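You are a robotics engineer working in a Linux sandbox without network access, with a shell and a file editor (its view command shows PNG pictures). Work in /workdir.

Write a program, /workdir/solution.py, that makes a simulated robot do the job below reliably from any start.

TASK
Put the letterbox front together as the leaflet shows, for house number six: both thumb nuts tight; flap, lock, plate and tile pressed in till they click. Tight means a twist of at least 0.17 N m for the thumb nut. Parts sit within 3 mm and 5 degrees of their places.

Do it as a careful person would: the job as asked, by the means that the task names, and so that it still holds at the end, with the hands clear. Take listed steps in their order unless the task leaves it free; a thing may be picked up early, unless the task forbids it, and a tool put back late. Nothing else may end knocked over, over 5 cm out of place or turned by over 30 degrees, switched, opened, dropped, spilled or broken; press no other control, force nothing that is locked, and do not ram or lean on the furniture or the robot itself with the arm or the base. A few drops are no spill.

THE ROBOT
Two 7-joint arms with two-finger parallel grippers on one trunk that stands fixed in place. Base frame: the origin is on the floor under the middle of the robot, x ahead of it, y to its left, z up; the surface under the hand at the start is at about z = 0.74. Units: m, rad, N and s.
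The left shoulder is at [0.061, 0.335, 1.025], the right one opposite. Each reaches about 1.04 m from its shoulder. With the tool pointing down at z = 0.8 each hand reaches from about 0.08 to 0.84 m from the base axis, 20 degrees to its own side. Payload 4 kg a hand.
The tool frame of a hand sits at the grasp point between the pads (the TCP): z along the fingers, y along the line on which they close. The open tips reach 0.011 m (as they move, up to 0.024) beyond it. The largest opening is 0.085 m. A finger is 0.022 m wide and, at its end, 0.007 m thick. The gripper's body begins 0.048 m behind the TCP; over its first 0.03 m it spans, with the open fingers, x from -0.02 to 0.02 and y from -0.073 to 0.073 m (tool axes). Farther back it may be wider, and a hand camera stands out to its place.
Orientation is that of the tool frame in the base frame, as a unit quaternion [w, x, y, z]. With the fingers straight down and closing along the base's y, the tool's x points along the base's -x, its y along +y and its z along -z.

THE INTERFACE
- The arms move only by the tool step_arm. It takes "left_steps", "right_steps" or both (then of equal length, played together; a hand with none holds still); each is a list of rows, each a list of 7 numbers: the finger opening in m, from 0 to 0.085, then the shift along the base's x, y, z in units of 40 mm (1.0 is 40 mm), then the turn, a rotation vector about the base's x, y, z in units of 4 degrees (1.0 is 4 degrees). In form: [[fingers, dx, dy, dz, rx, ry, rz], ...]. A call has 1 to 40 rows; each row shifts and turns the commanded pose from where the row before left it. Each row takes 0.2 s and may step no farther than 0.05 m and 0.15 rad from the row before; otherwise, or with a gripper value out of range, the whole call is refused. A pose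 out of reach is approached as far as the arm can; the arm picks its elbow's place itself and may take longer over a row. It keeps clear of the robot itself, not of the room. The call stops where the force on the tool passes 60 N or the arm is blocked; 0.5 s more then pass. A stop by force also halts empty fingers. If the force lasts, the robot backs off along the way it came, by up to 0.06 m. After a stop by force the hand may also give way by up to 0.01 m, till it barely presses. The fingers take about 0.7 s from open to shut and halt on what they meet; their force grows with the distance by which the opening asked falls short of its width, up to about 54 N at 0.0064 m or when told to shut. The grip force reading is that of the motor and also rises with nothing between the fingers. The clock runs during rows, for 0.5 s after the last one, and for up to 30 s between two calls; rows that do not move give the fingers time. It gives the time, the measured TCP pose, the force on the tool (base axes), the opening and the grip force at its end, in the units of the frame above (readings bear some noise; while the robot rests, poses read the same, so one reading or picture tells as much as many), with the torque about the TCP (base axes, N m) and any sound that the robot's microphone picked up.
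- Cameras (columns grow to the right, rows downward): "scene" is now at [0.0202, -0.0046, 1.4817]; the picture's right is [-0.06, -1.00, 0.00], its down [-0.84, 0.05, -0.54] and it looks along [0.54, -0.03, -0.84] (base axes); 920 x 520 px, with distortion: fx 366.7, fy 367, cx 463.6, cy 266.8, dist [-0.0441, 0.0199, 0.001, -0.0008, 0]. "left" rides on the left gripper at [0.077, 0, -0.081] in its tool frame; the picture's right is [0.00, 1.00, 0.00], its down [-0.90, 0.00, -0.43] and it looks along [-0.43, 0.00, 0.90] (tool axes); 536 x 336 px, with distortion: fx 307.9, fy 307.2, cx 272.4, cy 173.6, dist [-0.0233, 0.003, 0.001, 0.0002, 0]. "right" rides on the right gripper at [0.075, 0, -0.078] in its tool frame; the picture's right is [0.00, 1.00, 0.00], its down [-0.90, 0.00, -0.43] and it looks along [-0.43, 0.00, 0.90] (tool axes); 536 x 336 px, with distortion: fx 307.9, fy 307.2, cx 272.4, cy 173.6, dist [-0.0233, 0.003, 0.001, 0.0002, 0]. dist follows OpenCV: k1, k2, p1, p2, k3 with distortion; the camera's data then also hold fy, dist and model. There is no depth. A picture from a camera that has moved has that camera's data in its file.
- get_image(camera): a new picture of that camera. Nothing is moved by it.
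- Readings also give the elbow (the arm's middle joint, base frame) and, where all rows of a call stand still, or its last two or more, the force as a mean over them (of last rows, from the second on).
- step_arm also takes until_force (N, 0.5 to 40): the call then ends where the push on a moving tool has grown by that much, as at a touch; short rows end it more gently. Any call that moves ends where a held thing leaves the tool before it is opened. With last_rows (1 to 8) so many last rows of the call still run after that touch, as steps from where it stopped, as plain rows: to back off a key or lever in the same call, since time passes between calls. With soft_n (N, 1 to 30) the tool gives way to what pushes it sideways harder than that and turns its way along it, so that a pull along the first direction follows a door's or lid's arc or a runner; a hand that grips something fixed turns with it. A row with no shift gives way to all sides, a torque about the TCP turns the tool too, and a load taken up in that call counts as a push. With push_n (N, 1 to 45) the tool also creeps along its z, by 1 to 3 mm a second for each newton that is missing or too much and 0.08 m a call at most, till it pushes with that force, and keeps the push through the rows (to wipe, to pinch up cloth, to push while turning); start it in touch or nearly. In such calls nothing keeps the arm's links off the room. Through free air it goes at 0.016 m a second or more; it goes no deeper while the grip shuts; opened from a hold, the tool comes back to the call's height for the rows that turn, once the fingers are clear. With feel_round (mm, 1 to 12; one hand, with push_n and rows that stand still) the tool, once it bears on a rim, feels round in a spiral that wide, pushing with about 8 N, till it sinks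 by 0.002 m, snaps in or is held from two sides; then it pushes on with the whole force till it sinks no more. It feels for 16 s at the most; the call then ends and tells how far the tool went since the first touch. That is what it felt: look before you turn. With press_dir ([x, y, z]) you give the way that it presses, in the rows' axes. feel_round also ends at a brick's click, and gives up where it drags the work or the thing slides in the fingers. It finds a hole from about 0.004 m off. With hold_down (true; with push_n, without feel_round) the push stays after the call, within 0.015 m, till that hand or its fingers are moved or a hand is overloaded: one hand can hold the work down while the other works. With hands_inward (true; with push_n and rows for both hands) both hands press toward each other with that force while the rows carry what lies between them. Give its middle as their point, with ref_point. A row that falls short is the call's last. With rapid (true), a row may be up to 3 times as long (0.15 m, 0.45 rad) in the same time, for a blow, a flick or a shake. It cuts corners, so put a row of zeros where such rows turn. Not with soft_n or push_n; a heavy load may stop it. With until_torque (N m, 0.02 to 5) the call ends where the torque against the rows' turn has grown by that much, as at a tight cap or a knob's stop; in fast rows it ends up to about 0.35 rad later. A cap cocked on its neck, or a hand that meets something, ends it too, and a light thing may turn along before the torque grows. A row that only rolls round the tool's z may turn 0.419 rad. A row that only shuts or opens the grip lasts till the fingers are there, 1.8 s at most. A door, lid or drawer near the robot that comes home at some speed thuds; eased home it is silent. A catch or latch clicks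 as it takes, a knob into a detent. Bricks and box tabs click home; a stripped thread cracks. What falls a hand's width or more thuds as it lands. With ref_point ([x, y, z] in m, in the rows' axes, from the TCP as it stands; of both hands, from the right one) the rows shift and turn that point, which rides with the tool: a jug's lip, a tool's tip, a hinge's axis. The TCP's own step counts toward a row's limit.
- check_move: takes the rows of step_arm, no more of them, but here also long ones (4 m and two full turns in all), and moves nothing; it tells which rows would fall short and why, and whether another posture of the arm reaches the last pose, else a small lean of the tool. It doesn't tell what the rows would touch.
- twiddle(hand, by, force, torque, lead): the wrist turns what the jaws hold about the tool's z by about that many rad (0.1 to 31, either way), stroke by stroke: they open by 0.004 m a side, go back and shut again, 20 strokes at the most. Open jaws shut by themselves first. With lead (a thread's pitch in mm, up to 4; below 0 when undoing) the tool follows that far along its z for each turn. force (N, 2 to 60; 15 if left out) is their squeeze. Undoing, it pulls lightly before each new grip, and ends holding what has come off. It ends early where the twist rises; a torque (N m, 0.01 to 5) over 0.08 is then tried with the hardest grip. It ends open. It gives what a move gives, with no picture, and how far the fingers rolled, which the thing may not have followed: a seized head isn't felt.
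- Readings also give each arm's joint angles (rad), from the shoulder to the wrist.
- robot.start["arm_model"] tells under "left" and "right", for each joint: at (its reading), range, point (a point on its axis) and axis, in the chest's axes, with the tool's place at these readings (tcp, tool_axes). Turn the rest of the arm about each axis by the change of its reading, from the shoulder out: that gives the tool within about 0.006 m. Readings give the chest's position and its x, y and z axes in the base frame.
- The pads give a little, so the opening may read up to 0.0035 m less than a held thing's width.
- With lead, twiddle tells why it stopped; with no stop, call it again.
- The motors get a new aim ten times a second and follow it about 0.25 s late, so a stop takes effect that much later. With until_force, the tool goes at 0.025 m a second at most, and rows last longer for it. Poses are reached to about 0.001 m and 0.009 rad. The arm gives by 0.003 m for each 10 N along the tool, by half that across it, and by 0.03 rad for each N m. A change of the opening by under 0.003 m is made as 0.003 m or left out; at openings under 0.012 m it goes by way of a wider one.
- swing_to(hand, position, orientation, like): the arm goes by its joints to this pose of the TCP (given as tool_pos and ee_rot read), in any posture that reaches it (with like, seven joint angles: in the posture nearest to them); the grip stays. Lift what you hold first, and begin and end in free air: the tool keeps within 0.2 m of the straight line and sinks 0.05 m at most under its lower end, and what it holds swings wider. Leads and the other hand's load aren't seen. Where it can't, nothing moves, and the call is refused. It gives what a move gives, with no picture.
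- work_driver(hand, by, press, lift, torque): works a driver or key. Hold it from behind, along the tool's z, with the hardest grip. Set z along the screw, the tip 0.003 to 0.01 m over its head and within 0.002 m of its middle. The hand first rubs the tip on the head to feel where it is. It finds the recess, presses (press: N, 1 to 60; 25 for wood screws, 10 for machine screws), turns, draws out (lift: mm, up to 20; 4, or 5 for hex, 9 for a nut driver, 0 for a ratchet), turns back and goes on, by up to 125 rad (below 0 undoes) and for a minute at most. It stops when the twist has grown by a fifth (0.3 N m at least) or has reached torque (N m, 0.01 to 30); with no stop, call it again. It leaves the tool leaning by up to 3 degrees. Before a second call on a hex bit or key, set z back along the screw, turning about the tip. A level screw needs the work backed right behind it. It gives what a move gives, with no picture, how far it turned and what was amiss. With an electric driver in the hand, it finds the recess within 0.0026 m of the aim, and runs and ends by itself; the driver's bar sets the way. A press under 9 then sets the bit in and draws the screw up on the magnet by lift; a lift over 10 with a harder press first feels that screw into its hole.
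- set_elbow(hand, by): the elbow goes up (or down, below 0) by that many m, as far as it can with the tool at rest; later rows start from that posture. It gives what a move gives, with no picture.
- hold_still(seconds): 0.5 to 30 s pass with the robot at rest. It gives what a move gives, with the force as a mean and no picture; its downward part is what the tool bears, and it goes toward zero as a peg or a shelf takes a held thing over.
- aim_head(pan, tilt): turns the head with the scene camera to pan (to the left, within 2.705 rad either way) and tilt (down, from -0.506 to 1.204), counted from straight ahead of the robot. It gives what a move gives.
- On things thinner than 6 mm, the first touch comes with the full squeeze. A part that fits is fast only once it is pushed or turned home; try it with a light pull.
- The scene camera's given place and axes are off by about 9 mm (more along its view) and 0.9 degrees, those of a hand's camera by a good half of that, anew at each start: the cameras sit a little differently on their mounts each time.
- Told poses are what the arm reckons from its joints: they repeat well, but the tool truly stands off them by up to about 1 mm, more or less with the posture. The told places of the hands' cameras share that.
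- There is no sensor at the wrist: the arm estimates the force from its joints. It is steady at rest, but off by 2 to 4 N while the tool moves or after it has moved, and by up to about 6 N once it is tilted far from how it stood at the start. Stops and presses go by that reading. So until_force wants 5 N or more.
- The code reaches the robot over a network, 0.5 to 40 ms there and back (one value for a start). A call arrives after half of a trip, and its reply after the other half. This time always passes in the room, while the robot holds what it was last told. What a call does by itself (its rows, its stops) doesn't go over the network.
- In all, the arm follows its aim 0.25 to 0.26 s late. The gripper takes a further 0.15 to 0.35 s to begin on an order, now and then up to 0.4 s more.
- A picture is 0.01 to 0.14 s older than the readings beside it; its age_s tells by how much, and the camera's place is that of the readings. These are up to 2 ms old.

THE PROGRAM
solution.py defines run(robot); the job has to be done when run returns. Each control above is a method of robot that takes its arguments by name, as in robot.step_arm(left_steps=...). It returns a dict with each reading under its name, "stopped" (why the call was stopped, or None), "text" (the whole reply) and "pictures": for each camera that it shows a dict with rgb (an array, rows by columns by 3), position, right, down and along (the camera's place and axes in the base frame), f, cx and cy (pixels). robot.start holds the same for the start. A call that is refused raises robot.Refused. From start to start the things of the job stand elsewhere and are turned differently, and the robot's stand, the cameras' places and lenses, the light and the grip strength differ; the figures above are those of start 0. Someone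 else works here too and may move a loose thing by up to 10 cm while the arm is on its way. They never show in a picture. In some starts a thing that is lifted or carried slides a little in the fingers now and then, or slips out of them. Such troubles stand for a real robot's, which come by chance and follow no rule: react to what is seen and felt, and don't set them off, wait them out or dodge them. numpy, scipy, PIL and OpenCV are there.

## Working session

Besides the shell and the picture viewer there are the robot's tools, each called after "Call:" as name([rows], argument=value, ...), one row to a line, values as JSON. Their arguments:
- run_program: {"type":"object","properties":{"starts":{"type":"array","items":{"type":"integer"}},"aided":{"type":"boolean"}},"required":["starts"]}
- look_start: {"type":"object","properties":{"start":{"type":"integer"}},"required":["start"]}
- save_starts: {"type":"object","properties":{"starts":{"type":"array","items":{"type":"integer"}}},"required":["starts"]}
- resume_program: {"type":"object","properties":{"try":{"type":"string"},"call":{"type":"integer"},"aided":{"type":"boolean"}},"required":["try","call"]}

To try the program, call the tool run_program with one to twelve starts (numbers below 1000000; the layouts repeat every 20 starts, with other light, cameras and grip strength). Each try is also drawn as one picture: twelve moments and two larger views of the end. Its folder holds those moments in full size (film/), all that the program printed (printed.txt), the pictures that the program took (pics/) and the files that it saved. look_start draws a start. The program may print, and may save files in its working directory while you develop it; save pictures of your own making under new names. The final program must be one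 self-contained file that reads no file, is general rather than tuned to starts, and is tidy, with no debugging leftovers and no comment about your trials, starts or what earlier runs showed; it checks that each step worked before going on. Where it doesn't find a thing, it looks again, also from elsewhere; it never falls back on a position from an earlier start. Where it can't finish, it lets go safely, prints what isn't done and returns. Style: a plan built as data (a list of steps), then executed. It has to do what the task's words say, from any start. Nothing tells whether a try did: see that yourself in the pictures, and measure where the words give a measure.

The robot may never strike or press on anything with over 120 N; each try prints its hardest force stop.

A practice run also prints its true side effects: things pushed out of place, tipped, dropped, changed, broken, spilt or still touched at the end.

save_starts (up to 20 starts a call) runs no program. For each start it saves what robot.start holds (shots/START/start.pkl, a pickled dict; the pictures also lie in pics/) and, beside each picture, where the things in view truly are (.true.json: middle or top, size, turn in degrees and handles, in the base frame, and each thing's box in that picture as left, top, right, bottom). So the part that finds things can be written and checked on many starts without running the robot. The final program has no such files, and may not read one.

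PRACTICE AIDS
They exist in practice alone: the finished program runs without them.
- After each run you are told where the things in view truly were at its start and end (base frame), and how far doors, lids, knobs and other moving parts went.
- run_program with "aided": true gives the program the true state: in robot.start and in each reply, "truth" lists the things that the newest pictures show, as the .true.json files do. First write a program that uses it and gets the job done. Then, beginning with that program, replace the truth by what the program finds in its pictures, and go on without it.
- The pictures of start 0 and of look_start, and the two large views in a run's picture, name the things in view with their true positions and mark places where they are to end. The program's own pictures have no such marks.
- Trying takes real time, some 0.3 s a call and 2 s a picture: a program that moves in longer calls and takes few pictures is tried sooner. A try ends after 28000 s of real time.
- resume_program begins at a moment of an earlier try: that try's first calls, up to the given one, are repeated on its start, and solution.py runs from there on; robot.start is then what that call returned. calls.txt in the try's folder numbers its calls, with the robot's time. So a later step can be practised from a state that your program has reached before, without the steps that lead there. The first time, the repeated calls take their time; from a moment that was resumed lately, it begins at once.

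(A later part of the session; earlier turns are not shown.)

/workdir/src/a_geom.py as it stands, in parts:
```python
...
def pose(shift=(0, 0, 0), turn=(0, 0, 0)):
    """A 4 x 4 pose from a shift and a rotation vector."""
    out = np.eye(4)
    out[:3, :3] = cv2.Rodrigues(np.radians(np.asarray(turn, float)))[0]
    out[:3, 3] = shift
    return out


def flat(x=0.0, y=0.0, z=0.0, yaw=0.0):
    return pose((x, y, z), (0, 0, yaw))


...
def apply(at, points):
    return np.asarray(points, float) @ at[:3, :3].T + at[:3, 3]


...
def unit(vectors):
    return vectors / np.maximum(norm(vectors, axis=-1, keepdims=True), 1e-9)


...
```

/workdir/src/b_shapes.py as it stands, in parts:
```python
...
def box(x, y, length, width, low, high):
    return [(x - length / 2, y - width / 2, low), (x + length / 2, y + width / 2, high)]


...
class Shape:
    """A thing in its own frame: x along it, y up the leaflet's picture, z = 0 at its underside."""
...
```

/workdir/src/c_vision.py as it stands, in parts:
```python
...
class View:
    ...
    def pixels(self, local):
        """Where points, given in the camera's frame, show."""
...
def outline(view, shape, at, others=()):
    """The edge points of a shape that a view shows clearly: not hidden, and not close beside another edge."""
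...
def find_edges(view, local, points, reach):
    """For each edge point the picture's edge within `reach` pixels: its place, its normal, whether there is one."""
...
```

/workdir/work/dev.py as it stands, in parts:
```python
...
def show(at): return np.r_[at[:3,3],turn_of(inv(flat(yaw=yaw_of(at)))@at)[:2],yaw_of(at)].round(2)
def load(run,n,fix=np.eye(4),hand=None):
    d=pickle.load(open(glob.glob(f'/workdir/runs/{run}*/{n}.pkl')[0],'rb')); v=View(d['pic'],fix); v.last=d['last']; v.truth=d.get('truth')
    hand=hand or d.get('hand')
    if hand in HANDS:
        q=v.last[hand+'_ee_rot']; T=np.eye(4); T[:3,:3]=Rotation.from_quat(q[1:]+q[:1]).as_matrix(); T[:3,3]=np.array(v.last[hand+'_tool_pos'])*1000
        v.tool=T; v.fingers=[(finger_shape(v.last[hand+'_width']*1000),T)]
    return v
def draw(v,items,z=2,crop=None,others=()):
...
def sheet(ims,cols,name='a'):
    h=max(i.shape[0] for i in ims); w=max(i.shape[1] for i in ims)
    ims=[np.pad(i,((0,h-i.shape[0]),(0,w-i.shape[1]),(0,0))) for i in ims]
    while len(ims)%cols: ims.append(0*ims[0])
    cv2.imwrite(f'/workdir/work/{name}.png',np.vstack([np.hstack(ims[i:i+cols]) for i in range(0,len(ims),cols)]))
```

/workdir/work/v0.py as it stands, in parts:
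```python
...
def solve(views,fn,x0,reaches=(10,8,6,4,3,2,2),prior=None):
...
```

```bash
cd /workdir && cat src/c_vision.py src/e_arm.py
```

```text
# ---------------------------------------------------------------- pictures and fitting shapes to them

class View:
    """A picture with its camera. `fix` takes the camera's told pose to its true one."""

    def __init__(self, picture, fix=np.eye(4)):
        self.rgb = np.asarray(picture["rgb"], np.float32)
        self.tone = cv2.GaussianBlur(self.rgb * (110 / self.rgb.mean()), (0, 0), 0.6)
        self.told = np.eye(4)
        axes = np.array([picture["right"], picture["down"], picture["along"]]).T
        self.told[:3, :3] = Rotation.from_matrix(axes).as_matrix()
        self.told[:3, 3] = np.array(picture["position"]) * 1000
        self.camera = self.told @ fix
        self.focus = np.array([picture["f"], picture.get("fy", picture["f"])])
        self.middle = np.array([picture["cx"], picture["cy"]])
        self.lens = np.array(picture.get("dist", np.zeros(5)), float)
        self.tool = None
        self.fingers = []

    def pixels(self, local):
        """Where points, given in the camera's frame, show."""
        k1, k2, p1, p2, k3 = self.lens
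        depth = np.maximum(local[..., 2], 1.0)
        x, y = np.clip(local[..., 0] / depth, -2, 2), np.clip(local[..., 1] / depth, -2, 2)
        square = x * x + y * y
        gain = 1 + square * (k1 + square * (k2 + square * k3))
        return np.stack([x * gain + 2 * p1 * x * y + p2 * (square + 2 * x * x),
                         y * gain + 2 * p2 * x * y + p1 * (square + 2 * y * y)], -1) * self.focus + self.middle

    def project(self, points):
        return self.pixels(apply(inv(self.camera), points))

    def inside(self, pixels, margin=4):
        rows, columns = self.rgb.shape[:2]
        return ((pixels >= margin) & (pixels < np.array([columns, rows]) - margin)).all(-1)

    def plane(self, image, at, half_x, half_y, step):
        """`image` as it lies in the x-y plane of a pose; rows run along y."""
        x, y = np.meshgrid(span(half_x, step), span(half_y, step))
        return sample(image, self.project(apply(at, np.stack([x, y, 0 * x], -1))))


def sample(image, pixels, mode=cv2.INTER_LINEAR):
    pixels = pixels.astype(np.float32)
    return cv2.remap(image, pixels[..., 0], pixels[..., 1], mode)


def hidden(eye, points, shape, shrink):
    """Which points a shape hides from an eye, all in the shape's frame."""
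    way = points - eye
    way = np.where(np.abs(way) < 1e-9, 1e-9, way)
    out = np.zeros(len(points), bool)
    for low, high in shape.boxes:
        one, two = (np.array(low) + shrink - eye) / way, (np.array(high) - shrink - eye) / way
        out |= np.maximum(np.minimum(one, two).max(1), 0) < np.minimum(np.maximum(one, two).min(1), 1)
    for x, y, across, low, high in shape.posts:
        one, two = (low + shrink - eye[2]) / way[:, 2], (high - shrink - eye[2]) / way[:, 2]
        first, last = np.maximum(np.minimum(one, two), 0), np.minimum(np.maximum(one, two), 1)
        to_axis = np.array([x, y]) - eye[:2]
        nearest = np.clip(way[:, :2] @ to_axis / (way[:, :2] ** 2).sum(1), first, last)
        out |= (first < last) & (norm(way[:, :2] * nearest[:, None] - to_axis, axis=1) < across / 2 - shrink)
    return out


def in_picture(view, local, points):
    """The pixels of edge points and the edges' directions there; `local` is the shape's pose in the camera."""
    pixels = view.pixels(apply(local, points[:, :3]))
    return pixels, unit(view.pixels(apply(local, points[:, :3] + 0.2 * points[:, 3:])) - pixels)


def outline(view, shape, at, others=()):
    """The edge points of a shape that a view shows clearly: not hidden, and not close beside another edge."""
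    eye = apply(inv(at), view.camera[:3, 3])
    edges = list(shape.edges)
    for x, y, across, low, high in shape.posts:
        to_eye = eye[:2] - (x, y)
        angle = np.arctan2(to_eye[1], to_eye[0])
        side = np.arccos(min(1.0, across / 2 / max(norm(to_eye), 1e-6)))
        for turned in (angle - side, angle + side):
            foot = (x + across / 2 * np.cos(turned), y + across / 2 * np.sin(turned))
            edges.append(line((*foot, low), (*foot, high), 1.5))
    label = np.concatenate([np.full(len(edge), i) for i, edge in enumerate(edges + shape.faint)])
    points = np.vstack(edges + shape.faint)
    pixels, way = in_picture(view, inv(view.camera) @ at, points)
    seen = view.inside(pixels) & ~hidden(eye, points[:, :3], shape, 0.15)
    for other, other_at in list(others) + view.fingers:
        into = inv(other_at) @ at
        seen &= ~hidden(apply(into, eye), apply(into, points[:, :3]), other, -1.0 if other.edges else 0.0)
    points, pixels, way, label = points[seen], pixels[seen], way[seen], label[seen]
    gap = pixels[None] - pixels[:, None]
    across = np.abs(gap[..., 0] * way[:, None, 1] - gap[..., 1] * way[:, None, 0])
    beside = ((across > 0.6) & (across < 3.0) & (norm(gap, axis=2) < 7) & (np.abs(way @ way.T) > 0.97)
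              & (label[None] != label[:, None]))
    return points[(label < len(edges)) & ~beside.any(1)]


def find_edges(view, local, points, reach):
    """For each edge point the picture's edge within `reach` pixels: its place, its normal, whether there is one."""
    pixels, way = in_picture(view, local, points)
    normal = np.c_[-way[:, 1], way[:, 0]]
    steps = span(reach + 1.5, 0.5)
    across = pixels[:, None] + steps[None, :, None] * normal[:, None]
    profile = sum(sample(view.tone, across + k * way[:, None], cv2.INTER_CUBIC) for k in (-2, -1, 0, 1, 2)) / 5
    slope = norm(profile[:, 2:] - profile[:, :-2], axis=2)
    before, here, after = slope[:, :-2], slope[:, 1:-1], slope[:, 2:]
    merit = here * ((here > before) & (here >= after)) * np.exp(-0.5 * (steps[2:-2] / reach) ** 2)
    best = np.arange(len(points)), merit.argmax(1)
    bend = np.minimum(before[best] - 2 * here[best] + after[best], -1e-6)
    offset = steps[2:-2][best[1]] + np.clip(0.25 * (before[best] - after[best]) / bend, -0.5, 0.5)
    return pixels + offset[:, None] * normal, normal, merit[best] > 4


def adjust(sights, poses, spread, reaches, start=None):
    """Fits unknowns, each 0 +- its spread, so that edge points fall on the pictures' edges.

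    `sights` lists (view, points); `poses(unknowns)` gives each sight's pose in its camera.
    Returns the unknowns and, for each sight, the share of its points that fit.
    """
    spread = np.asarray(spread, float)
    values = np.zeros(len(spread)) if start is None else np.array(start, float)

    def misses(trial):
        return np.concatenate([((view.pixels(apply(local, points[:, :3])) - place) * normal).sum(1)
                               for (view, points), local, (place, normal, _) in zip(sights, poses(trial), found)])

    for reach in reaches:
        found = [find_edges(view, local, points, reach) for (view, points), local in zip(sights, poses(values))]
        usable = np.concatenate([edge[2] for edge in found])
        miss = misses(values)
        slopes = np.stack([(misses(values + 0.01 * axis) - miss) / 0.01 for axis in np.eye(len(spread))], 1)
        step = np.zeros(len(spread))
        for _ in range(5):
            weight = usable / (1 + ((miss + slopes @ step) / (reach / 4)) ** 2) ** 2
            step = -np.linalg.solve(slopes.T * weight @ slopes + np.diag(spread ** -2.0),
                                    slopes.T @ (weight * miss) + values / spread ** 2)
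        values = values + step
    fits = usable & (np.abs(misses(values)) < 0.9)
    return values, [share.mean() for share in np.split(fits, np.cumsum([len(p) for _, p in sights])[:-1])]


def search(view, points, at, grid, count):
    """The `count` likeliest, well separated poses among `at` shifted by grid[:3] and turned by grid[3]."""
    slope_x, slope_y = (cv2.Sobel(cv2.GaussianBlur(view.tone, (0, 0), 0.8), cv2.CV_32F, *order) / 8
                        for order in ((1, 0), (0, 1)))
    tensor = np.dstack([(slope_x ** 2).sum(2), 2 * (slope_x * slope_y).sum(2), (slope_y ** 2).sum(2)])
    points = points[::max(1, len(points) // 150)]
    shifts = np.array(list(itertools.product(*grid[:3])), float)
    to_camera = inv(view.camera)
    trials, merits = [], []
    for yaw in grid[3]:
        turned = at.copy()
        turned[:3, :3] = flat(yaw=yaw)[:3, :3] @ at[:3, :3]
        way = in_picture(view, to_camera @ turned, points)[1]
        pixels = view.pixels(apply(to_camera @ turned, points[:, :3]) + (shifts @ to_camera[:3, :3].T)[:, None])
        weights = np.c_[way[:, 1] ** 2, -way[:, 0] * way[:, 1], way[:, 0] ** 2]
        strength = np.sqrt(np.maximum((sample(tensor, pixels) * weights).sum(2), 0))
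        merits.append((strength / (strength + 6)).mean(1))
        trials += [(shift, turned) for shift in shifts]
    best = []
    for index in np.argsort(-np.concatenate(merits))[:400]:
        trial = pose(trials[index][0]) @ trials[index][1]
        if all(norm(apply(trial, points[:, :3]) - apply(other, points[:, :3]), axis=1).mean() > 3 for other in best):
            best.append(trial)
            if len(best) == count:
                break
    return best


def refine(view, shape, at, spread, others=(), reaches=(4, 3, 2, 2)):
    """A shape's pose near `at` and the share of its edges that fit; `spread` is per shift and turn, in its own axes."""
    points = outline(view, shape, at, others)
    if len(points) < 10:
        return at, 0.0
    local = inv(view.camera) @ at
    values, (share,) = adjust([(view, points)], lambda v: [local @ pose(v[:3], v[3:])], spread, reaches)
    return at @ pose(values[:3], values[3:]), share


def locate(view, shape, at, spread, radius, turn=0.0, heights=(0,), others=()):
    """As refine, but for a shape that may lie `radius` and `turn` away from `at`."""
    points = outline(view, shape, at, others)
    if len(points) < 10:
        return at, 0.0
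    step = max(1.0, 2.2 * norm(at[:3, 3] - view.camera[:3, 3]) / view.focus[0])
    lever = norm(points[:, :2], axis=1).mean()
    grid = [span(radius, step), span(radius, step), heights, span(turn, min(5.0, np.degrees(1.5 * step / lever)))]
    return max((refine(view, shape, trial, spread, others) for trial in search(view, points, at, grid, 4)),
               key=lambda result: result[1])


FREE = (4, 4, 4, 1, 1, 2)
LYING = (3, 3, 0.3, 0.05, 0.05, 3)


def calibrate(views, shape, seen_at):
    """The mounting error of a hand camera, from views of one shape that lies on the table."""
    sights = [(view, outline(view, shape, at)) for view, at in zip(views, seen_at)]
    locals_ = [inv(view.camera) @ at for view, at in zip(views, seen_at)]
    rough = flat(*np.mean([at[:2, 3] for at in seen_at], 0), TABLE, yaw_of(seen_at[0]))
    spread = np.array([5, 5, 12, 0.7, 0.7, 0.7, 20, 20, 0.3, 5])

    def poses(values):
        return [inv(view.told @ pose(values[:3], values[3:6])) @ rough @ flat(*values[6:]) for view in views]

    def misses(values):
        return np.concatenate([(apply(one, points[::8, :3]) - apply(two, points[::8, :3])).ravel()
                               for one, two, (_, points) in zip(poses(values), locals_, sights)])

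    values = np.zeros(10)
    for _ in range(3):
        miss = misses(values)
        slopes = np.stack([(misses(values + 0.01 * axis) - miss) / 0.01 for axis in np.eye(10)], 1)
        values -= np.linalg.solve(slopes.T @ slopes / 25 + np.diag(spread ** -2.0),
                                  slopes.T @ miss / 25 + values / spread ** 2)
    error = np.sqrt(3 * np.mean(misses(values) ** 2))
    return pose(values[:3], values[3:6]), rough @ flat(*values[6:]), error


# ---------------------------------------------------------------- the arms

class Failed(Exception):
    """A step did not work."""


class Link:
    """The robot, its newest readings and what it has heard."""

    def __init__(self, robot):
        self.robot = robot
        self.readings = dict(robot.start)
        self.heard = ""

    def call(self, control, **arguments):
        try:
            reply = getattr(self.robot, control)(**arguments)
        except self.robot.Refused as refusal:
            raise Failed(f"{control} was refused: {refusal}") from None
        self.readings.update(reply)
        return reply

    def picture(self, camera):
        return self.call("get_image", camera=camera)["pictures"][camera]


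class Arm:
    REACH = 735.0   # from the shoulder to the wrist
    HAND = 309.0    # from the wrist to the TCP

    def __init__(self, link, name):
        self.link, self.name = link, name
        self.side = 1 if name == "left" else -1
        self.shoulder = np.array([61.0, 335.0 * self.side, 1025.0])
        self.opening = min(self.width, 85.0)
        self.mount = inv(self.tool) @ View(link.robot.start["pictures"][name]).told
        self.fix = None

    def reading(self, what):
        return np.array(self.link.readings[f"{self.name}_{what}"], float)

    @property
    def tool(self):
        out = pose(self.reading("tool_pos") * 1000)
        out[:3, :3] = Rotation.from_quat(np.roll(self.reading("ee_rot"), -1)).as_matrix()
        return out

    @property
    def width(self):
        return float(self.reading("width")) * 1000

    def look(self):
        view = View(self.link.picture(self.name), np.eye(4) if self.fix is None else self.fix)
        view.tool = view.told @ inv(self.mount)
        view.fingers = [(finger_shape(self.width), view.tool)]
        return view

    def bearing(self, at):
        return np.degrees(np.arctan2(*(at[:2, 3] - self.shoulder[:2])[::-1]))

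    def winding(self, at):
        """How far the last joint is turned from its middle with the tool at a pose."""
        return wrap(yaw_of(at) - self.bearing(at) - 180)

    def stretch(self, at):
        return norm(apply(at, (0, 0, -self.HAND)) - self.shoulder)

    def route(self, goals, step=35.0, start=None):
        """Poses, a row apart, through the goals; the wrist turns the way that keeps it off its stops."""
        here = self.tool if start is None else start
        winding = self.winding(here)
        if start is None:
            joint = -self.side * np.degrees(self.reading("joint angles")[6])
            winding = joint + wrap(winding - joint)
        poses = [here]
        for goal in goals:
            spin = wrap(yaw_of(goal) - yaw_of(here))
            wound = winding + spin - (self.bearing(goal) - self.bearing(here))
            if abs(wound) > (195 if abs(spin) < 45 else 180):
                spin, wound = spin + wrap(wound) - wound, wrap(wound)
            upright = flat(yaw=-yaw_of(here)) @ here
            lean = turn_of(flat(yaw=-yaw_of(goal)) @ goal @ inv(upright))
            shift = goal[:3, 3] - here[:3, 3]
            count = int(np.ceil(max(norm(shift) / step, np.hypot(spin, norm(lean)) / 7.5, 1e-6)))
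            for part in np.arange(1, count + 1) / count:
                between = flat(yaw=yaw_of(here) + spin * part) @ pose(turn=lean * part) @ upright
                between[:3, 3] = here[:3, 3] + shift * part
                poses.append(between)
            here, winding = goal, wound
        return poses

    def row(self, shift=(0, 0, 0), turn=(0, 0, 0)):
        return [self.opening / 1000, *(float(v) / 40 for v in shift), *(float(v) / 4 for v in turn)]

    def rows(self, poses):
        return [self.row(two[:3, 3] - one[:3, 3], turn_of(two @ inv(one))) for one, two in zip(poses, poses[1:])]

    def play(self, rows, **options):
        for first in range(0, len(rows), 40):
            reply = self.link.call("step_arm", **{self.name + "_steps": rows[first:first + 40]}, **options)
            if reply["stopped"]:
                break
        return reply

    def go(self, *goals, step=35.0, **options):
        return self.play(self.rows(self.route(goals, step)) + [self.row()], **options)

    def settle(self, goal, within=0.3, lever=100.0, tries=8):
        """Nudges the tool till no point up to `lever` from it is off by more than `within`."""
        for _ in range(tries):
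            shift, turn = goal[:3, 3] - self.tool[:3, 3], turn_of(goal @ inv(self.tool))
            if norm(shift[:2]) < within and abs(np.radians(turn[2])) * lever < within and abs(shift[2]) < 0.7:
                return
            self.play([self.row(0.6 * shift, 0.6 * turn), self.row()])

    def grip(self, opening):
        self.opening = float(np.clip(opening, 0, 85))
        return self.play([self.row()])

    def swing(self, goal):
        """Goes to a pose by the joints, into the posture with the elbow up."""
        bearing, winding = np.radians(self.bearing(goal)), np.radians(self.winding(goal))
        like = [-self.side * bearing, 0.3, 0.0, 1.5, 0.0, 1.3, -self.side * winding]
        quaternion = np.roll(Rotation.from_matrix(goal[:3, :3]).as_quat(), 1)
        self.link.call("swing_to", hand=self.name, position=(goal[:3, 3] / 1000).tolist(),
                       orientation=quaternion.tolist(), like=[float(v) for v in like])

    def park(self):
        self.swing(flat(330, 470 * self.side, 1030, -90 * self.side) @ DOWN)
```

```bash
cd /workdir && cat work/mk.sh work/dbg.py work/x_common.py work/x1.py work/dev.py
```

```text
#!/bin/bash
cd /workdir; cat src/[a-x]_*.py work/dbg.py "$@" > solution.py; python3 -m py_compile solution.py


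# ---- debug layer
import pickle, time
np.set_printoptions(suppress=True,precision=2,linewidth=220)
def show(at): return np.r_[at[:3,3],turn_of(inv(flat(yaw=yaw_of(at)))@at)[:2],yaw_of(at)].round(2)
def showt(at): return show(at@inv(DOWN))
_call=Link.call
KNOWN=('time_s','left_','right_','chest','head pan','left joints allow','right joints allow')
Link.n=0; Link.verbose=True
def _dbg_call(self,control,**a):
    r=_call(self,control,**a); Link.n+=1
    if control=='get_image':
        pickle.dump(dict(pic=r['pictures'][a['camera']],last={k:v for k,v in self.readings.items() if k not in('pictures','truth')},truth=r.get('truth'),hand=a['camera']),open(f'p{Link.n:03d}.pkl','wb'))
        print(f'  [{Link.n}] picture',a['camera'])
    elif control!='check_move':
        h=a.get('hand') or ('left' if 'left_steps' in a else 'right')
        q=r[h+'_ee_rot']; T=pose(np.array(r[h+'_tool_pos'])*1000); T[:3,:3]=Rotation.from_quat(np.roll(q,-1)).as_matrix()
        extra=[l for l in r['text'].split('\n') if not l.startswith(KNOWN)]
        if Link.verbose or extra: print(f'  [{Link.n}] {r["time_s"]} {control} {h[0]}',{k:v for k,v in a.items() if not k.endswith('_steps') and k not in('hand','position','orientation','like')} or '',showt(T),'F',r[h+'_ft_force'],'w',round(r[h+'_width']*1000,1),extra or '')
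    return r
Link.call=_dbg_call
def calib(arm,rough,name='frame'):
    views=[];ats=[]
    for k,w in enumerate((-100,0,100)):
        yaw=arm.bearing(rough)+180+w
        T=flat(*rough[:2,3],TABLE+190,yaw)@pose((-35,0,0))@DOWN
        arm.go(T); v=arm.look()
        at,s=locate(v,SHAPES['frame'],rough,FREE,24,4,span(24,6)); at,s=refine(v,SHAPES['frame'],at,FREE); print(show(at),s)
        views.append(v); ats.append(at)
    arm.fix,at,e=calibrate(views,SHAPES['frame'],ats); print('fix',arm.fix[:3,3],turn_of(arm.fix),show(at),e); pickle.dump(arm.fix,open(f'fix_{arm.name}.pkl','wb'))
    return at
def gpose(x,y,z,w,flip=0,tilt=0):
    return flat(x,y,z,flip)@pose(turn=(0,tilt,0))@pose((0,0,tip_reach(w)))@DOWN
HELD=(3,0.5,3,0.3,3,1)
def pick(arm,name,rough,G,w,open_w):
    S=SHAPES[name]; arm.opening=open_w
    T=rough@G
    arm.go(raised(T,110)@pose((-10,0,0))); v=arm.look()
    at,s=locate(v,S,rough,LYING,8,0 if name=='nut' else 4); print('found',name,show(at),s)
    T=at@G
    arm.go(raised(T,25)); v=arm.look(); a2,s=refine(v,S,at,LYING); print('again',show(a2),s)
    arm.go(T,step=10); arm.grip(0); v=arm.look(); a2,s=refine(v,S,at,HELD); print('gripped',show(a2),s)
    inh=inv(arm.tool)@at
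    arm.go(raised(T,90),step=20)
    return inv(G)
def inhand(arm,name,inh):
    v=arm.look(); a,s=locate(v,SHAPES[name],v.tool@inh,HELD,2); i2=inv(v.tool)@a; print('held',name,show(inv(inh)@i2),s)
    return v,i2
def run(robot):
    L=Link(robot); l,r=Arm(L,'left'),Arm(L,'right')
    l.park(); print(l.reading('joint angles')); r.park(); print(r.reading('joint angles'))
    L.picture('scene')
    F=calib(l,flat(534,-20,740,-93))
    for w in (0,30,56):
        l.opening=w
        l.go(flat(330,130,800,90)@DOWN); l.go(flat(330,130,770,90)@DOWN); l.go(flat(330,130,750,90)@DOWN,step=2,until_force=5); print('tip',tip_reach(w))
        l.play([l.row()]*3); l.go(flat(330,130,850,90)@DOWN)
    inh=pick(l,'flap',flat(345,-45,740,-82),gpose(0,0,8,12,0),12,26)
    goal=F@flat(0,58,28)
    l.go(raised(goal,90)@inv(inh)); v,inh=inhand(l,'flap',inh)
    F2,s=refine(v,SHAPES['frame'],F,LYING,[(SHAPES['flap'],v.tool@inh)]); print('frame',show(F2),s)
    l.go(raised(goal,20)@inv(inh)); v,inh=inhand(l,'flap',inh)
    F2,s=refine(v,SHAPES['frame'],F2,LYING,[(SHAPES['flap'],v.tool@inh)]); print('frame',show(F2),s)
    goal=F2@flat(0,58,28); T=goal@inv(inh); print('goal',showt(T))
    l.go(raised(T,8)); l.settle(raised(T,8)); l.look()
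    for i in range(20):
        rr=l.play([l.row((0,0,-1))]*1+[l.row()]*2)
        if l.reading('ft_force')[2]>40 or rr['stopped']: break
    l.look()
    l.grip(26); l.go(raised(T,120)); l.look()
import sys,pickle,glob,os
for f in sorted(glob.glob('/workdir/src/[a-x]_*.py')): exec(compile(open(f).read(),f,'exec'))
np.set_printoptions(suppress=True,precision=2,linewidth=200)
def show(at): return np.r_[at[:3,3],turn_of(inv(flat(yaw=yaw_of(at)))@at)[:2],yaw_of(at)].round(2)
def load(run,n,fix=np.eye(4),hand=None):
    d=pickle.load(open(glob.glob(f'/workdir/runs/{run}*/{n}.pkl')[0],'rb')); v=View(d['pic'],fix); v.last=d['last']; v.truth=d.get('truth')
    hand=hand or d.get('hand')
    if hand in HANDS:
        q=v.last[hand+'_ee_rot']; T=np.eye(4); T[:3,:3]=Rotation.from_quat(q[1:]+q[:1]).as_matrix(); T[:3,3]=np.array(v.last[hand+'_tool_pos'])*1000
        v.tool=T; v.fingers=[(finger_shape(v.last[hand+'_width']*1000),T)]
    return v
def draw(v,items,z=2,crop=None,others=()):
    im=cv2.resize((255*(np.clip(v.tone[:,:,::-1]*0+v.rgb[:,:,::-1],0,255)/255.)**.7).astype(np.uint8),None,fx=z,fy=z,interpolation=cv2.INTER_CUBIC)
    for k,(s,at) in enumerate(items):
        s=SHAPES[s] if isinstance(s,str) else s
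        P=outline(v,s,at,others)
        for p in v.project(apply(at,P[:,:3])): cv2.circle(im,tuple(int(k) for k in np.round((p+.5)*z-.5)),1,[(0,0,255),(0,255,0),(255,0,0),(0,255,255)][k%4],-1)
    if crop is not None:
        c,r=crop; u=np.round(v.project(np.array(c,float))*z).astype(int); R=int(r*z)
        im=np.pad(im,((R,R),(R,R),(0,0)))[max(u[1],0):max(u[1],0)+2*R,max(u[0],0):max(u[0],0)+2*R]
    return im
def sheet(ims,cols,name='a'):
    h=max(i.shape[0] for i in ims); w=max(i.shape[1] for i in ims)
    ims=[np.pad(i,((0,h-i.shape[0]),(0,w-i.shape[1]),(0,0))) for i in ims]
    while len(ims)%cols: ims.append(0*ims[0])
    cv2.imwrite(f'/workdir/work/{name}.png',np.vstack([np.hstack(ims[i:i+cols]) for i in range(0,len(ims),cols)]))
```

View /workdir/start0/pics/000_scene.png

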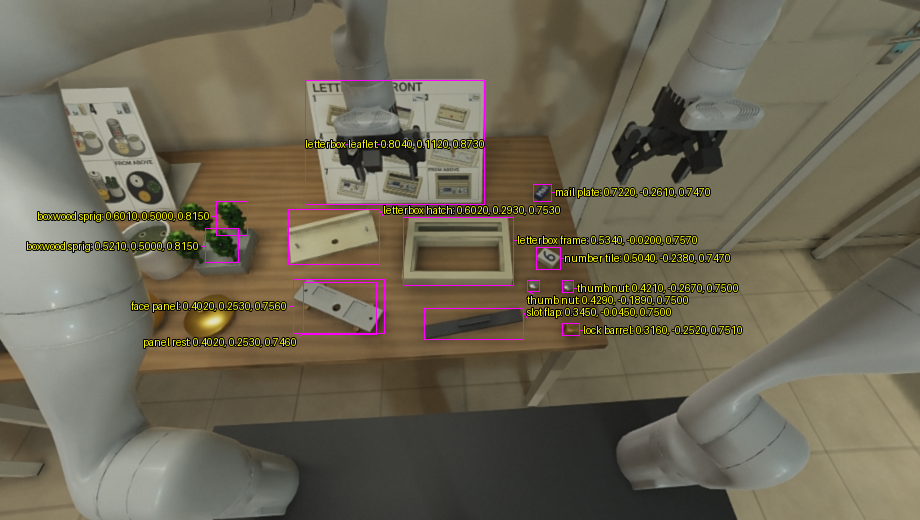

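```bash
cd /workdir && cat runs/005_start0/printed.txt | cut -c1-220; ls runs/005_start0 runs/004_start0 runs/003_start0
```

```text
  [1] 11.0 swing_to l  [ 330.1   469.9  1029.7    -0.24   -0.08  -90.16] F [1.7, 0.4, 0.4] w 85.3 
[-0.65  0.03 -0.17  1.89  0.    1.23 -1.09]
  [2] 21.7 swing_to r  [ 330.   -469.9  1029.8    -0.16    0.     90.16] F [0.8, 1.3, 1.4] w 85.3 
[-0.43  0.02  0.05  1.9  -0.    1.22 -1.08]
  [3] picture scene
  [4] 28.6 step_arm l  [509.6  -45.   929.9    0.43  -0.17  43.43] F [0.5, 1.2, 0.5] w 85.3 
  [5] picture left
[537.47 -17.93 736.59   0.63   0.15 -93.07] 1.0
  [6] 32.8 step_arm l  [561.9  -40.6  931.    -0.14   0.43 143.17] F [0.3, 0.7, 0.6] w 85.3 
  [7] picture left
[531.87 -16.75 736.26  -0.08   0.41 -93.13] 1.0
  [8] 36.8 step_arm l  [ 548.9    11.3   929.1     0.16    0.04 -116.97] F [-1.3, -0.7, 0.5] w 85.3 
  [9] picture left
[531.55 -22.32 736.52  -0.23  -0.16 -93.07] 1.0
fix [-0.01 -0.11 -4.59] [0.3  0.19 0.09] [534.02 -19.68 740.     0.     0.   -93.09] 0.26375764852664885
  [10] 42.4 step_arm l  [330.4  131.5  801.1   -0.16  -0.32  90.  ] F [-0.2, -0.6, -0.1] w 0.0 
  [11] 43.3 step_arm l  [330.   129.5  770.7   -0.16   0.16  90.  ] F [0.3, 0.3, 1.0] w 0.0 
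  [12] 44.9 step_arm l {'until_force': 5} [330.5  129.5  763.5   -0.16   0.16  90.  ] F [-0.3, 0.4, 2.6] w 0.0 ["stopped in row 5 (left hand): the force on the tool changed by as much as was asked; the commanded pose now
tip 24.439551280283197
  [13] 46.0 step_arm l  [330.5  129.5  763.5   -0.16   0.16  90.  ] F [-0.5, 0.4, 2.2] w 0.0 
  [14] 47.3 step_arm l  [329.1  130.1  850.     0.16  -0.16  89.84] F [-0.3, 0.2, -0.5] w 0.0 
  [15] 48.4 step_arm l  [330.2  130.3  799.7   -0.     0.16  89.84] F [-0.9, 0.2, 2.6] w 29.9 
  [16] 49.3 step_arm l  [329.5  129.5  769.7   -0.     0.16  89.84] F [1.0, 1.4, -0.5] w 29.9 
  [17] 51.0 step_arm l {'until_force': 5} [330.8  130.5  763.2   -0.08  -0.08  90.32] F [0.7, 1.8, 0.0] w 29.9 ["stopped in row 6 (left hand): the force on the tool changed by as much as was asked; the commanded pose now
tip 23.750444442688632
  [18] 52.0 step_arm l  [330.9  130.4  763.2   -0.08  -0.08  90.32] F [0.6, 1.7, -0.4] w 29.9 
  [19] 53.4 step_arm l  [329.5  129.9  850.2   -0.     0.    90.16] F [-0.2, 0.1, -1.0] w 29.9 
  [20] 54.5 step_arm l  [329.7  129.4  799.8    0.16   0.    89.68] F [2.0, -1.5, 0.7] w 55.9 
  [21] 55.4 step_arm l  [330.2  130.4  770.    -0.     0.    90.16] F [-0.1, -0.7, 1.3] w 55.9 
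  [22] 57.4 step_arm l {'until_force': 5} [330.2  129.9  759.7   -0.     0.    90.16] F [1.2, 0.8, 2.6] w 55.9 ["stopped in row 8 (left hand): the force on the tool changed by as much as was asked; the commanded pose now
tip 19.773439718465056
  [23] 58.5 step_arm l  [330.4  130.   759.8   -0.     0.    90.16] F [1.3, 0.7, 1.9] w 55.9 
  [24] 59.8 step_arm l  [330.   131.   850.    -0.16   0.    90.16] F [-1.4, 0.0, 0.1] w 55.9 
  [25] 65.7 step_arm l  [345.2  -56.5  883.8   -0.01  -0.16 -82.38] F [-0.9, 0.0, 1.6] w 26.0 
  [26] picture left
found flap [344.29 -46.5  740.08   0.    -0.   -81.67] 0.8611111111111112
  [27] 67.1 step_arm l  [344.5  -46.6  797.3    0.18   0.31 -81.89] F [-1.9, -1.9, -0.1] w 26.0 
  [28] picture left
again [344.34 -45.39 740.27   0.    -0.   -81.65] 0.6062176165803109
  [29] 68.4 step_arm l  [344.6  -46.7  773.     0.15  -0.17 -81.4 ] F [-0.8, -0.9, 1.1] w 26.0 
  [30] 69.7 step_arm l  [344.5  -46.7  773.1    0.06  -0.25 -81.4 ] F [-1.0, -1.2, 3.1] w 12.0 
  [31] picture left
gripped [344.15 -44.77 741.53   0.01   1.57 -81.09] 0.7317073170731707
  [32] 71.4 step_arm l  [343.8  -46.8  862.7    0.15  -0.17 -81.4 ] F [-0.9, 0.8, -1.3] w 12.0 
  [33] 73.7 step_arm l  [592.1  -23.2  890.3   -0.17   0.32 -93.16] F [-0.9, 0.5, -2.1] w 12.0 
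  [34] picture left
held flap [-2.95  0.13  0.81 -0.05  1.4   0.39] 0.7857142857142857
frame [534.06 -19.68 740.12   0.    -0.   -93.08] 1.0
  [35] 75.0 step_arm l  [591.7  -24.2  819.2    0.12  -1.37 -93.65] F [0.5, -0.4, -1.6] w 12.0 
  [36] picture left
held flap [-0.59 -0.04  0.63 -0.05  0.46 -0.16] 0.7023809523809523
frame [533.45 -19.65 740.17   0.01   0.   -92.95] 0.9775280898876404
goal [591.08 -25.13 799.47   0.12  -1.86 -93.18]
  [37] 76.0 step_arm l  [591.6  -25.5  808.1    0.21  -1.78 -93.16] F [0.4, -1.2, -0.5] w 12.0 
  [38] 76.9 step_arm l  [590.8  -25.5  808.2    0.3   -1.85 -93.4 ] F [1.0, -1.3, 0.4] w 12.0 
  [39] 77.8 step_arm l  [591.3  -25.4  808.4   -0.19  -1.87 -93.17] F [0.8, -1.5, 1.4] w 12.0 
  [40] 78.7 step_arm l  [591.6  -25.4  808.2   -0.2   -1.71 -93.16] F [0.4, -1.9, 2.4] w 12.0 
  [41] 79.6 step_arm l  [591.2  -24.3  805.6    0.22  -2.1  -93.32] F [1.5, -1.4, 0.6] w 12.0 
  [42] 80.5 step_arm l  [590.9  -25.   806.7    0.47  -2.17 -93.39] F [2.5, -1.0, -0.9] w 12.0 
  [43] 81.4 step_arm l  [591.3  -25.5  807.7    0.05  -1.78 -93.08] F [0.7, -1.7, -0.9] w 12.0 
  [44] 82.3 step_arm l  [591.   -25.   808.1   -0.04  -1.7  -92.92] F [-0.9, -0.8, -0.8] w 12.0 
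  [45] 83.2 step_arm l  [590.9  -25.1  808.1    0.05  -1.78 -93.16] F [1.3, -0.7, 0.9] w 12.0 
  [46] picture left
  [47] 84.3 step_arm l  [590.9  -25.2  807.5    0.04  -1.62 -93.16] F [1.2, -1.3, 1.7] w 12.0 
  [48] 85.4 step_arm l  [591.2  -24.1  804.3    0.14  -2.19 -93.16] F [2.2, -1.9, -1.2] w 12.0 
  [49] 86.5 step_arm l  [591.2  -24.1  804.1    0.14  -2.19 -93.16] F [2.2, -1.5, -0.2] w 12.0 
  [50] 87.6 step_arm l  [591.   -24.5  803.6    0.14  -2.02 -93.16] F [2.4, -1.0, 1.2] w 12.0 
  [51] 88.7 step_arm l  [591.5  -24.8  801.8    0.14  -2.02 -93.16] F [1.7, -0.9, 1.5] w 12.0 
  [52] 89.8 step_arm l  [591.5  -24.9  801.6    0.13  -1.86 -93.16] F [1.5, -0.6, 2.1] w 12.0 
  [53] 90.9 step_arm l  [591.4  -25.   801.3    0.13  -1.7  -93.16] F [0.9, -0.1, 3.7] w 12.0 
  [54] 92.0 step_arm l  [591.3  -24.9  801.3    0.13  -1.7  -93.16] F [1.0, -1.0, 3.9] w 12.0 
  [55] 93.1 step_arm l  [591.3  -25.   801.     0.21  -1.62 -93.16] F [0.8, -1.1, 4.9] w 12.0 
  [56] 94.2 step_arm l  [591.1  -24.9  800.4    0.2   -1.45 -93.16] F [0.4, -0.9, 6.3] w 12.0 
  [57] 95.3 step_arm l  [591.2  -25.   799.9    0.2   -1.29 -93.16] F [0.0, -0.7, 7.9] w 12.0 
  [58] 96.4 step_arm l  [591.2  -24.9  799.9    0.2   -1.29 -93.16] F [-0.1, -0.5, 8.6] w 12.0 
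  [59] 97.5 step_arm l  [591.2  -24.9  799.9    0.2   -1.29 -93.16] F [-0.6, -0.2, 10.0] w 12.0 
  [60] 98.6 step_arm l  [591.4  -24.8  800.     0.2   -1.45 -93.08] F [-1.1, 0.0, 11.3] w 12.0 
  [61] 99.7 step_arm l  [591.6  -25.1  800.     0.2   -1.45 -93.  ] F [-1.6, 0.4, 12.4] w 12.0 
  [62] 100.8 step_arm l  [591.7  -25.1  799.9    0.2   -1.45 -93.  ] F [-2.3, 1.0, 14.4] w 12.0 
  [63] 101.9 step_arm l  [591.7  -25.1  799.9    0.2   -1.45 -93.08] F [-2.7, 1.4, 15.7] w 12.0 
  [64] 103.0 step_arm l  [591.8  -25.1  799.9    0.28  -1.53 -93.08] F [-3.3, 1.8, 17.3] w 12.0 
  [65] 104.1 step_arm l  [591.4  -24.8  799.     0.21  -1.62 -93.08] F [-4.2, 2.8, 18.5] w 12.0 ['heard: snap']
  [66] 105.2 step_arm l  [591.4  -24.8  799.     0.28  -1.53 -93.08] F [-3.9, 2.3, 19.2] w 12.0 
  [67] picture left
  [68] 107.6 step_arm l  [591.3  -24.8  798.8    0.2   -1.45 -93.08] F [-1.7, -0.5, 3.0] w 26.0 
  [69] 109.1 step_arm l  [590.   -25.5  908.8   -0.02  -2.19 -93.08] F [1.3, -0.1, 0.4] w 26.0 
  [70] picture left
runs/003_start0:
calls.txt
film
film.png
flap_obl.pkl
flap_top.pkl
frame_obl.pkl
frame_top.pkl
hatch_obl.pkl
hatch_top.pkl
leaf_00.pkl
leaf_01.pkl
leaf_02.pkl
leaf_10.pkl
leaf_11.pkl
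leaf_12.pkl
leaf_20.pkl
leaf_21.pkl
leaf_22.pkl
leaf_all.pkl
lock_obl.pkl
lock_top.pkl
nut_obl.pkl
nut_top.pkl
panel_obl.pkl
panel_top.pkl
pics
plate_obl.pkl
plate_top.pkl
printed.txt
solution.py
tile_obl.pkl
tile_top.pkl

runs/004_start0:
calls.txt
film
film.png
fing_0.pkl
fing_12.pkl
fing_25.pkl
fing_40.pkl
fing_55.pkl
fing_70.pkl
fing_85.pkl
flap_0.pkl
flap_1.pkl
flap_2.pkl
flap_3.pkl
flap_4.pkl
flap_5.pkl
frame_0.pkl
frame_1.pkl
frame_2.pkl
frame_3.pkl
frame_4.pkl
frame_5.pkl
frame_6.pkl
frame_7.pkl
frame_8.pkl
frame_9.pkl
hatch_0.pkl
hatch_1.pkl
hatch_2.pkl
hatch_3.pkl
hatch_4.pkl
hatch_5.pkl
lock_0.pkl
panel_0.pkl
panel_1.pkl
panel_2.pkl
panel_3.pkl
panel_4.pkl
panel_5.pkl
pics
plate_0.pkl
plate_1.pkl
printed.txt
rframe_0.pkl
rframe_1.pkl
rframe_2.pkl
rframe_3.pkl
scene_a.pkl
scene_b.pkl
scene_c.pkl
solution.py

runs/005_start0:
calls.txt
film
film.png
fix_left.pkl
p003.pkl
p005.pkl
p007.pkl
p009.pkl
p026.pkl
p028.pkl
p031.pkl
p034.pkl
p036.pkl
p046.pkl
p067.pkl
p070.pkl
pics
printed.txt
solution.py
```

```bash
cd /workdir && cat > work/t3.py <<'E'
exec(open('/workdir/work/dev.py').read())
fix=pickle.load(open('/workdir/runs/005_start0/fix_left.pkl','rb'))
ims=[]
for n in ('p026','p028','p031','p034','p046','p070'):
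    v=load('005',n,fix)
    ims.append(draw(v,[],z=1.7))
sheet(ims,2)
E
python3 work/t3.py
```

```text
(no output)
```

View /workdir/work/a.png

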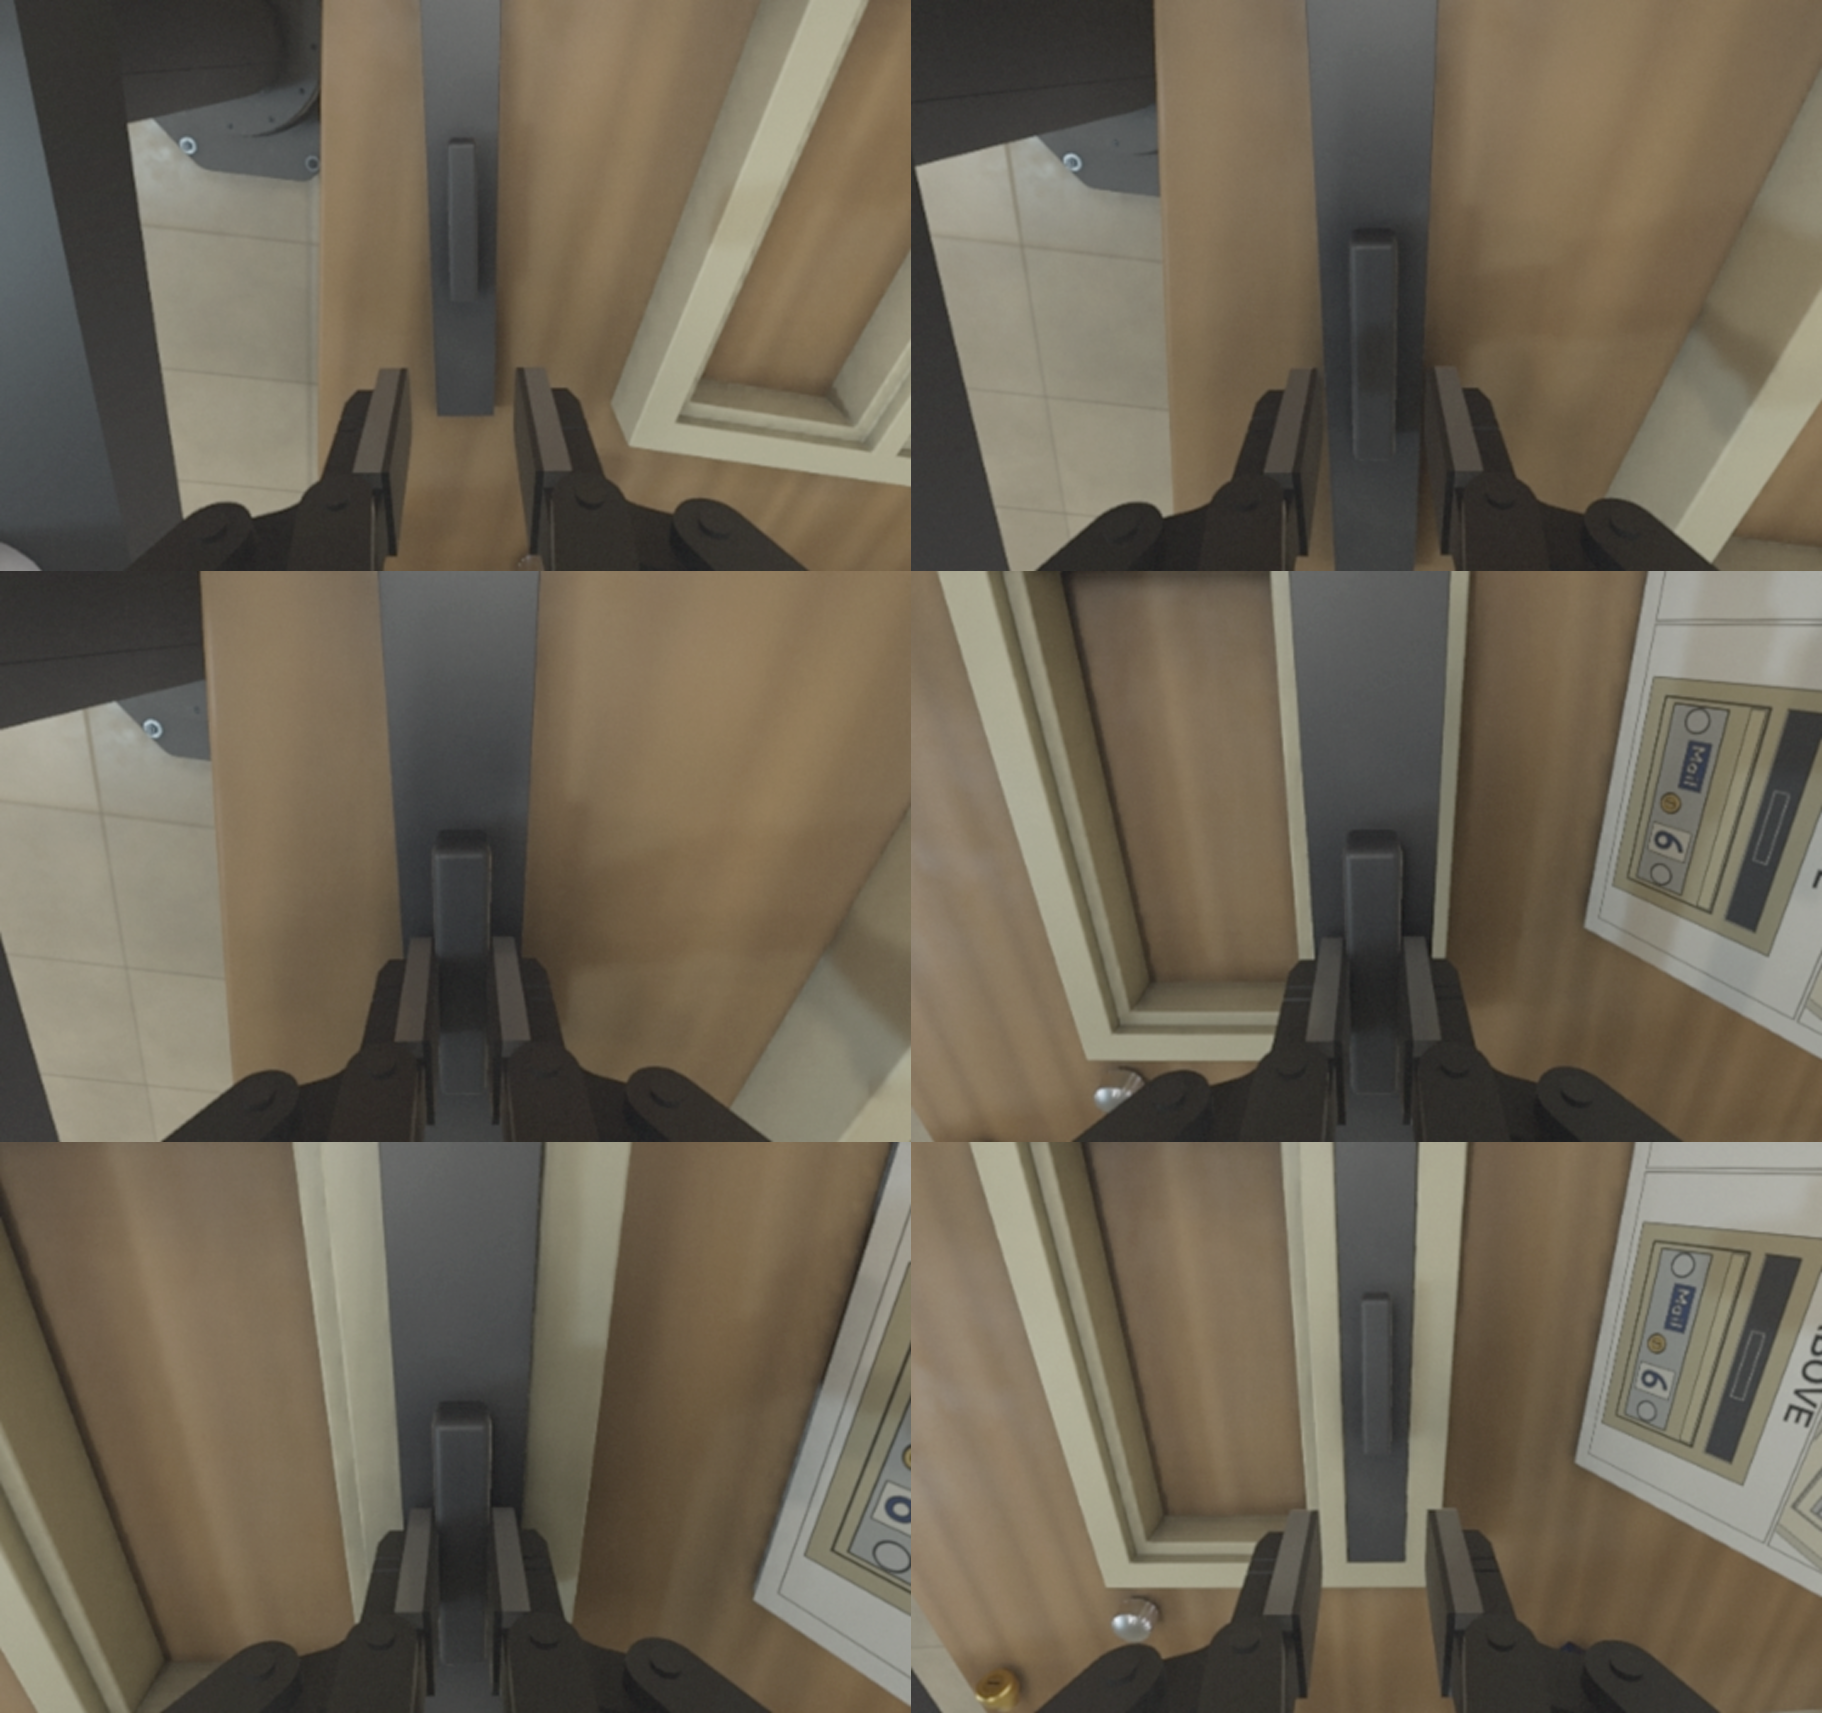

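```bash
cd /workdir && cat > work/dims.py <<'E'
exec(open('/workdir/work/dev.py').read())
def fitdims(views,make,dims0,at,spread,per_view=(0.3,0.3,0.3,0.05,0.05,0.05),zs=0.01):
    """make(dims)->Shape ; fits dims, pose and small per-view errors"""
    nd=len(dims0); vals=np.zeros(nd+4+6*len(views))
    sp=np.r_[spread,3,3,zs,3,np.tile(per_view,len(views))]
    def allpts(d): return np.vstack(make(d).edges)
    for reach in (4,3,2,2,1.5,1.5):
        d=dims0+vals[:nd]; S=make(d); A=at@flat(*vals[nd:nd+4]); P=allpts(d)
        idx=[];found=[]
        def loc(v,k,vals): return inv(v.camera)@at@flat(*vals[nd:nd+4])@pose(vals[nd+4+6*k:nd+7+6*k],vals[nd+7+6*k:nd+10+6*k])
        for k,v in enumerate(views):
            o=outline(v,S,A); i=np.array([j for j in range(len(P)) if (np.abs(o-P[j]).sum(1)<1e-9).any()],int); idx.append(i)
            found.append(find_edges(v,loc(v,k,vals),P[i],reach))
        def miss(vals):
            P=allpts(dims0+vals[:nd])
            return np.concatenate([((v.pixels(apply(loc(v,k,vals),P[idx[k],:3]))-found[k][0])*found[k][1]).sum(1) for k,v in enumerate(views)])
        us=np.concatenate([f[2] for f in found]); m=miss(vals)
        J=np.stack([(miss(vals+0.01*a)-m)/0.01 for a in np.eye(len(vals))],1); st=np.zeros(len(vals))
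        for _ in range(6):
            w=us/(1+((m+J@st)/(reach/4))**2)**2
            H=J.T*w@J+np.diag(sp**-2.); st=-np.linalg.solve(H,J.T@(w*m)+vals/sp**2)
        vals=vals+st
    print('dims',dims0+vals[:nd],'+-',np.sqrt(np.diag(inv(H)))[:nd],'share',(us&(np.abs(miss(vals))<.7)).mean(),show(at@flat(*vals[nd:nd+4])))
    return dims0+vals[:nd],at@flat(*vals[nd:nd+4])
def frect(x,y,l,w,z,n=(60,10)):
    c=[(x+i*l/2,y+j*w/2,z) for i,j in((-1,-1),(1,-1),(1,1),(-1,1))]; out=[]
    for i in range(4):
        a,b=np.array(c[i-1]),np.array(c[i]); k=n[1] if i%2==0 else n[0]; t=np.linspace(.06,.94,k); out.append(np.hstack([a+t[:,None]*(b-a),np.tile(unit(b-a),(k,1))]))
    return out
E
cat > work/t4.py <<'E'
exec(open('/workdir/work/dims.py').read())
fix=pickle.load(open('/workdir/runs/005_start0/fix_left.pkl','rb'))
views=[load('005',n,fix) for n in('p026','p028')]+[load('004','flap_%d'%i,fix,'left') for i in range(6)]+[load('003',n,fix,'left') for n in ('flap_top','flap_obl')]
for v in views: print(v.camera[:3,3])
def make(d): return Shape(edges=frect(0,0,d[0],d[1],d[2])+frect(0,0,d[0],d[1],0),boxes=[box(0,0,d[0],d[1],0,d[2]),box(0,0,70,12,6,21)])
d,at=fitdims(views,make,np.array([214,30,7.]),flat(344.3,-46,740,-81.7),[2,2,2])
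def make2(d): return Shape(edges=frect(0,0,d[0],d[1],d[2])+frect(0,0,d[0],d[1],0)+frect(0,0,d[3],d[4],d[5],(24,6)),boxes=[box(0,0,d[0],d[1],0,d[2]),box(0,0,d[3],d[4],6,d[5])])
d,at=fitdims(views,make2,np.r_[d,70,12,20],at,[2,2,2,2,2,2])
sheet([draw(v,[(make2(d),at)],z=2,crop=(at[:3,3],150)) for v in views[:9]],3)
E
python3 work/t4.py
```

```text
[334.11  22.06 969.5 ]
[332.78  31.33 883.31]
[ 495.85 -133.08 1017.36]
[ 494.45 -132.88 1016.86]
[ 361.94 -168.83  896.43]
[ 356.68 -129.12  920.67]
[ 276.37 -119.8   908.96]
[ 277.63 -114.77  911.61]
[345.26 -44.7  951.99]
[271.85 -45.11 939.59]
dims [213.78  29.98   9.23] +- [0.81 0.11 0.3 ] share 0.3695090439276486 [344.44 -45.68 740.     0.     0.   -82.01]
dims [214.48  29.9    9.26  70.    12.13  22.16] +- [0.57 0.11 0.31 0.61 0.13 0.38] share 0.3731419784725782 [344.35 -45.31 740.     0.     0.   -81.97]
```

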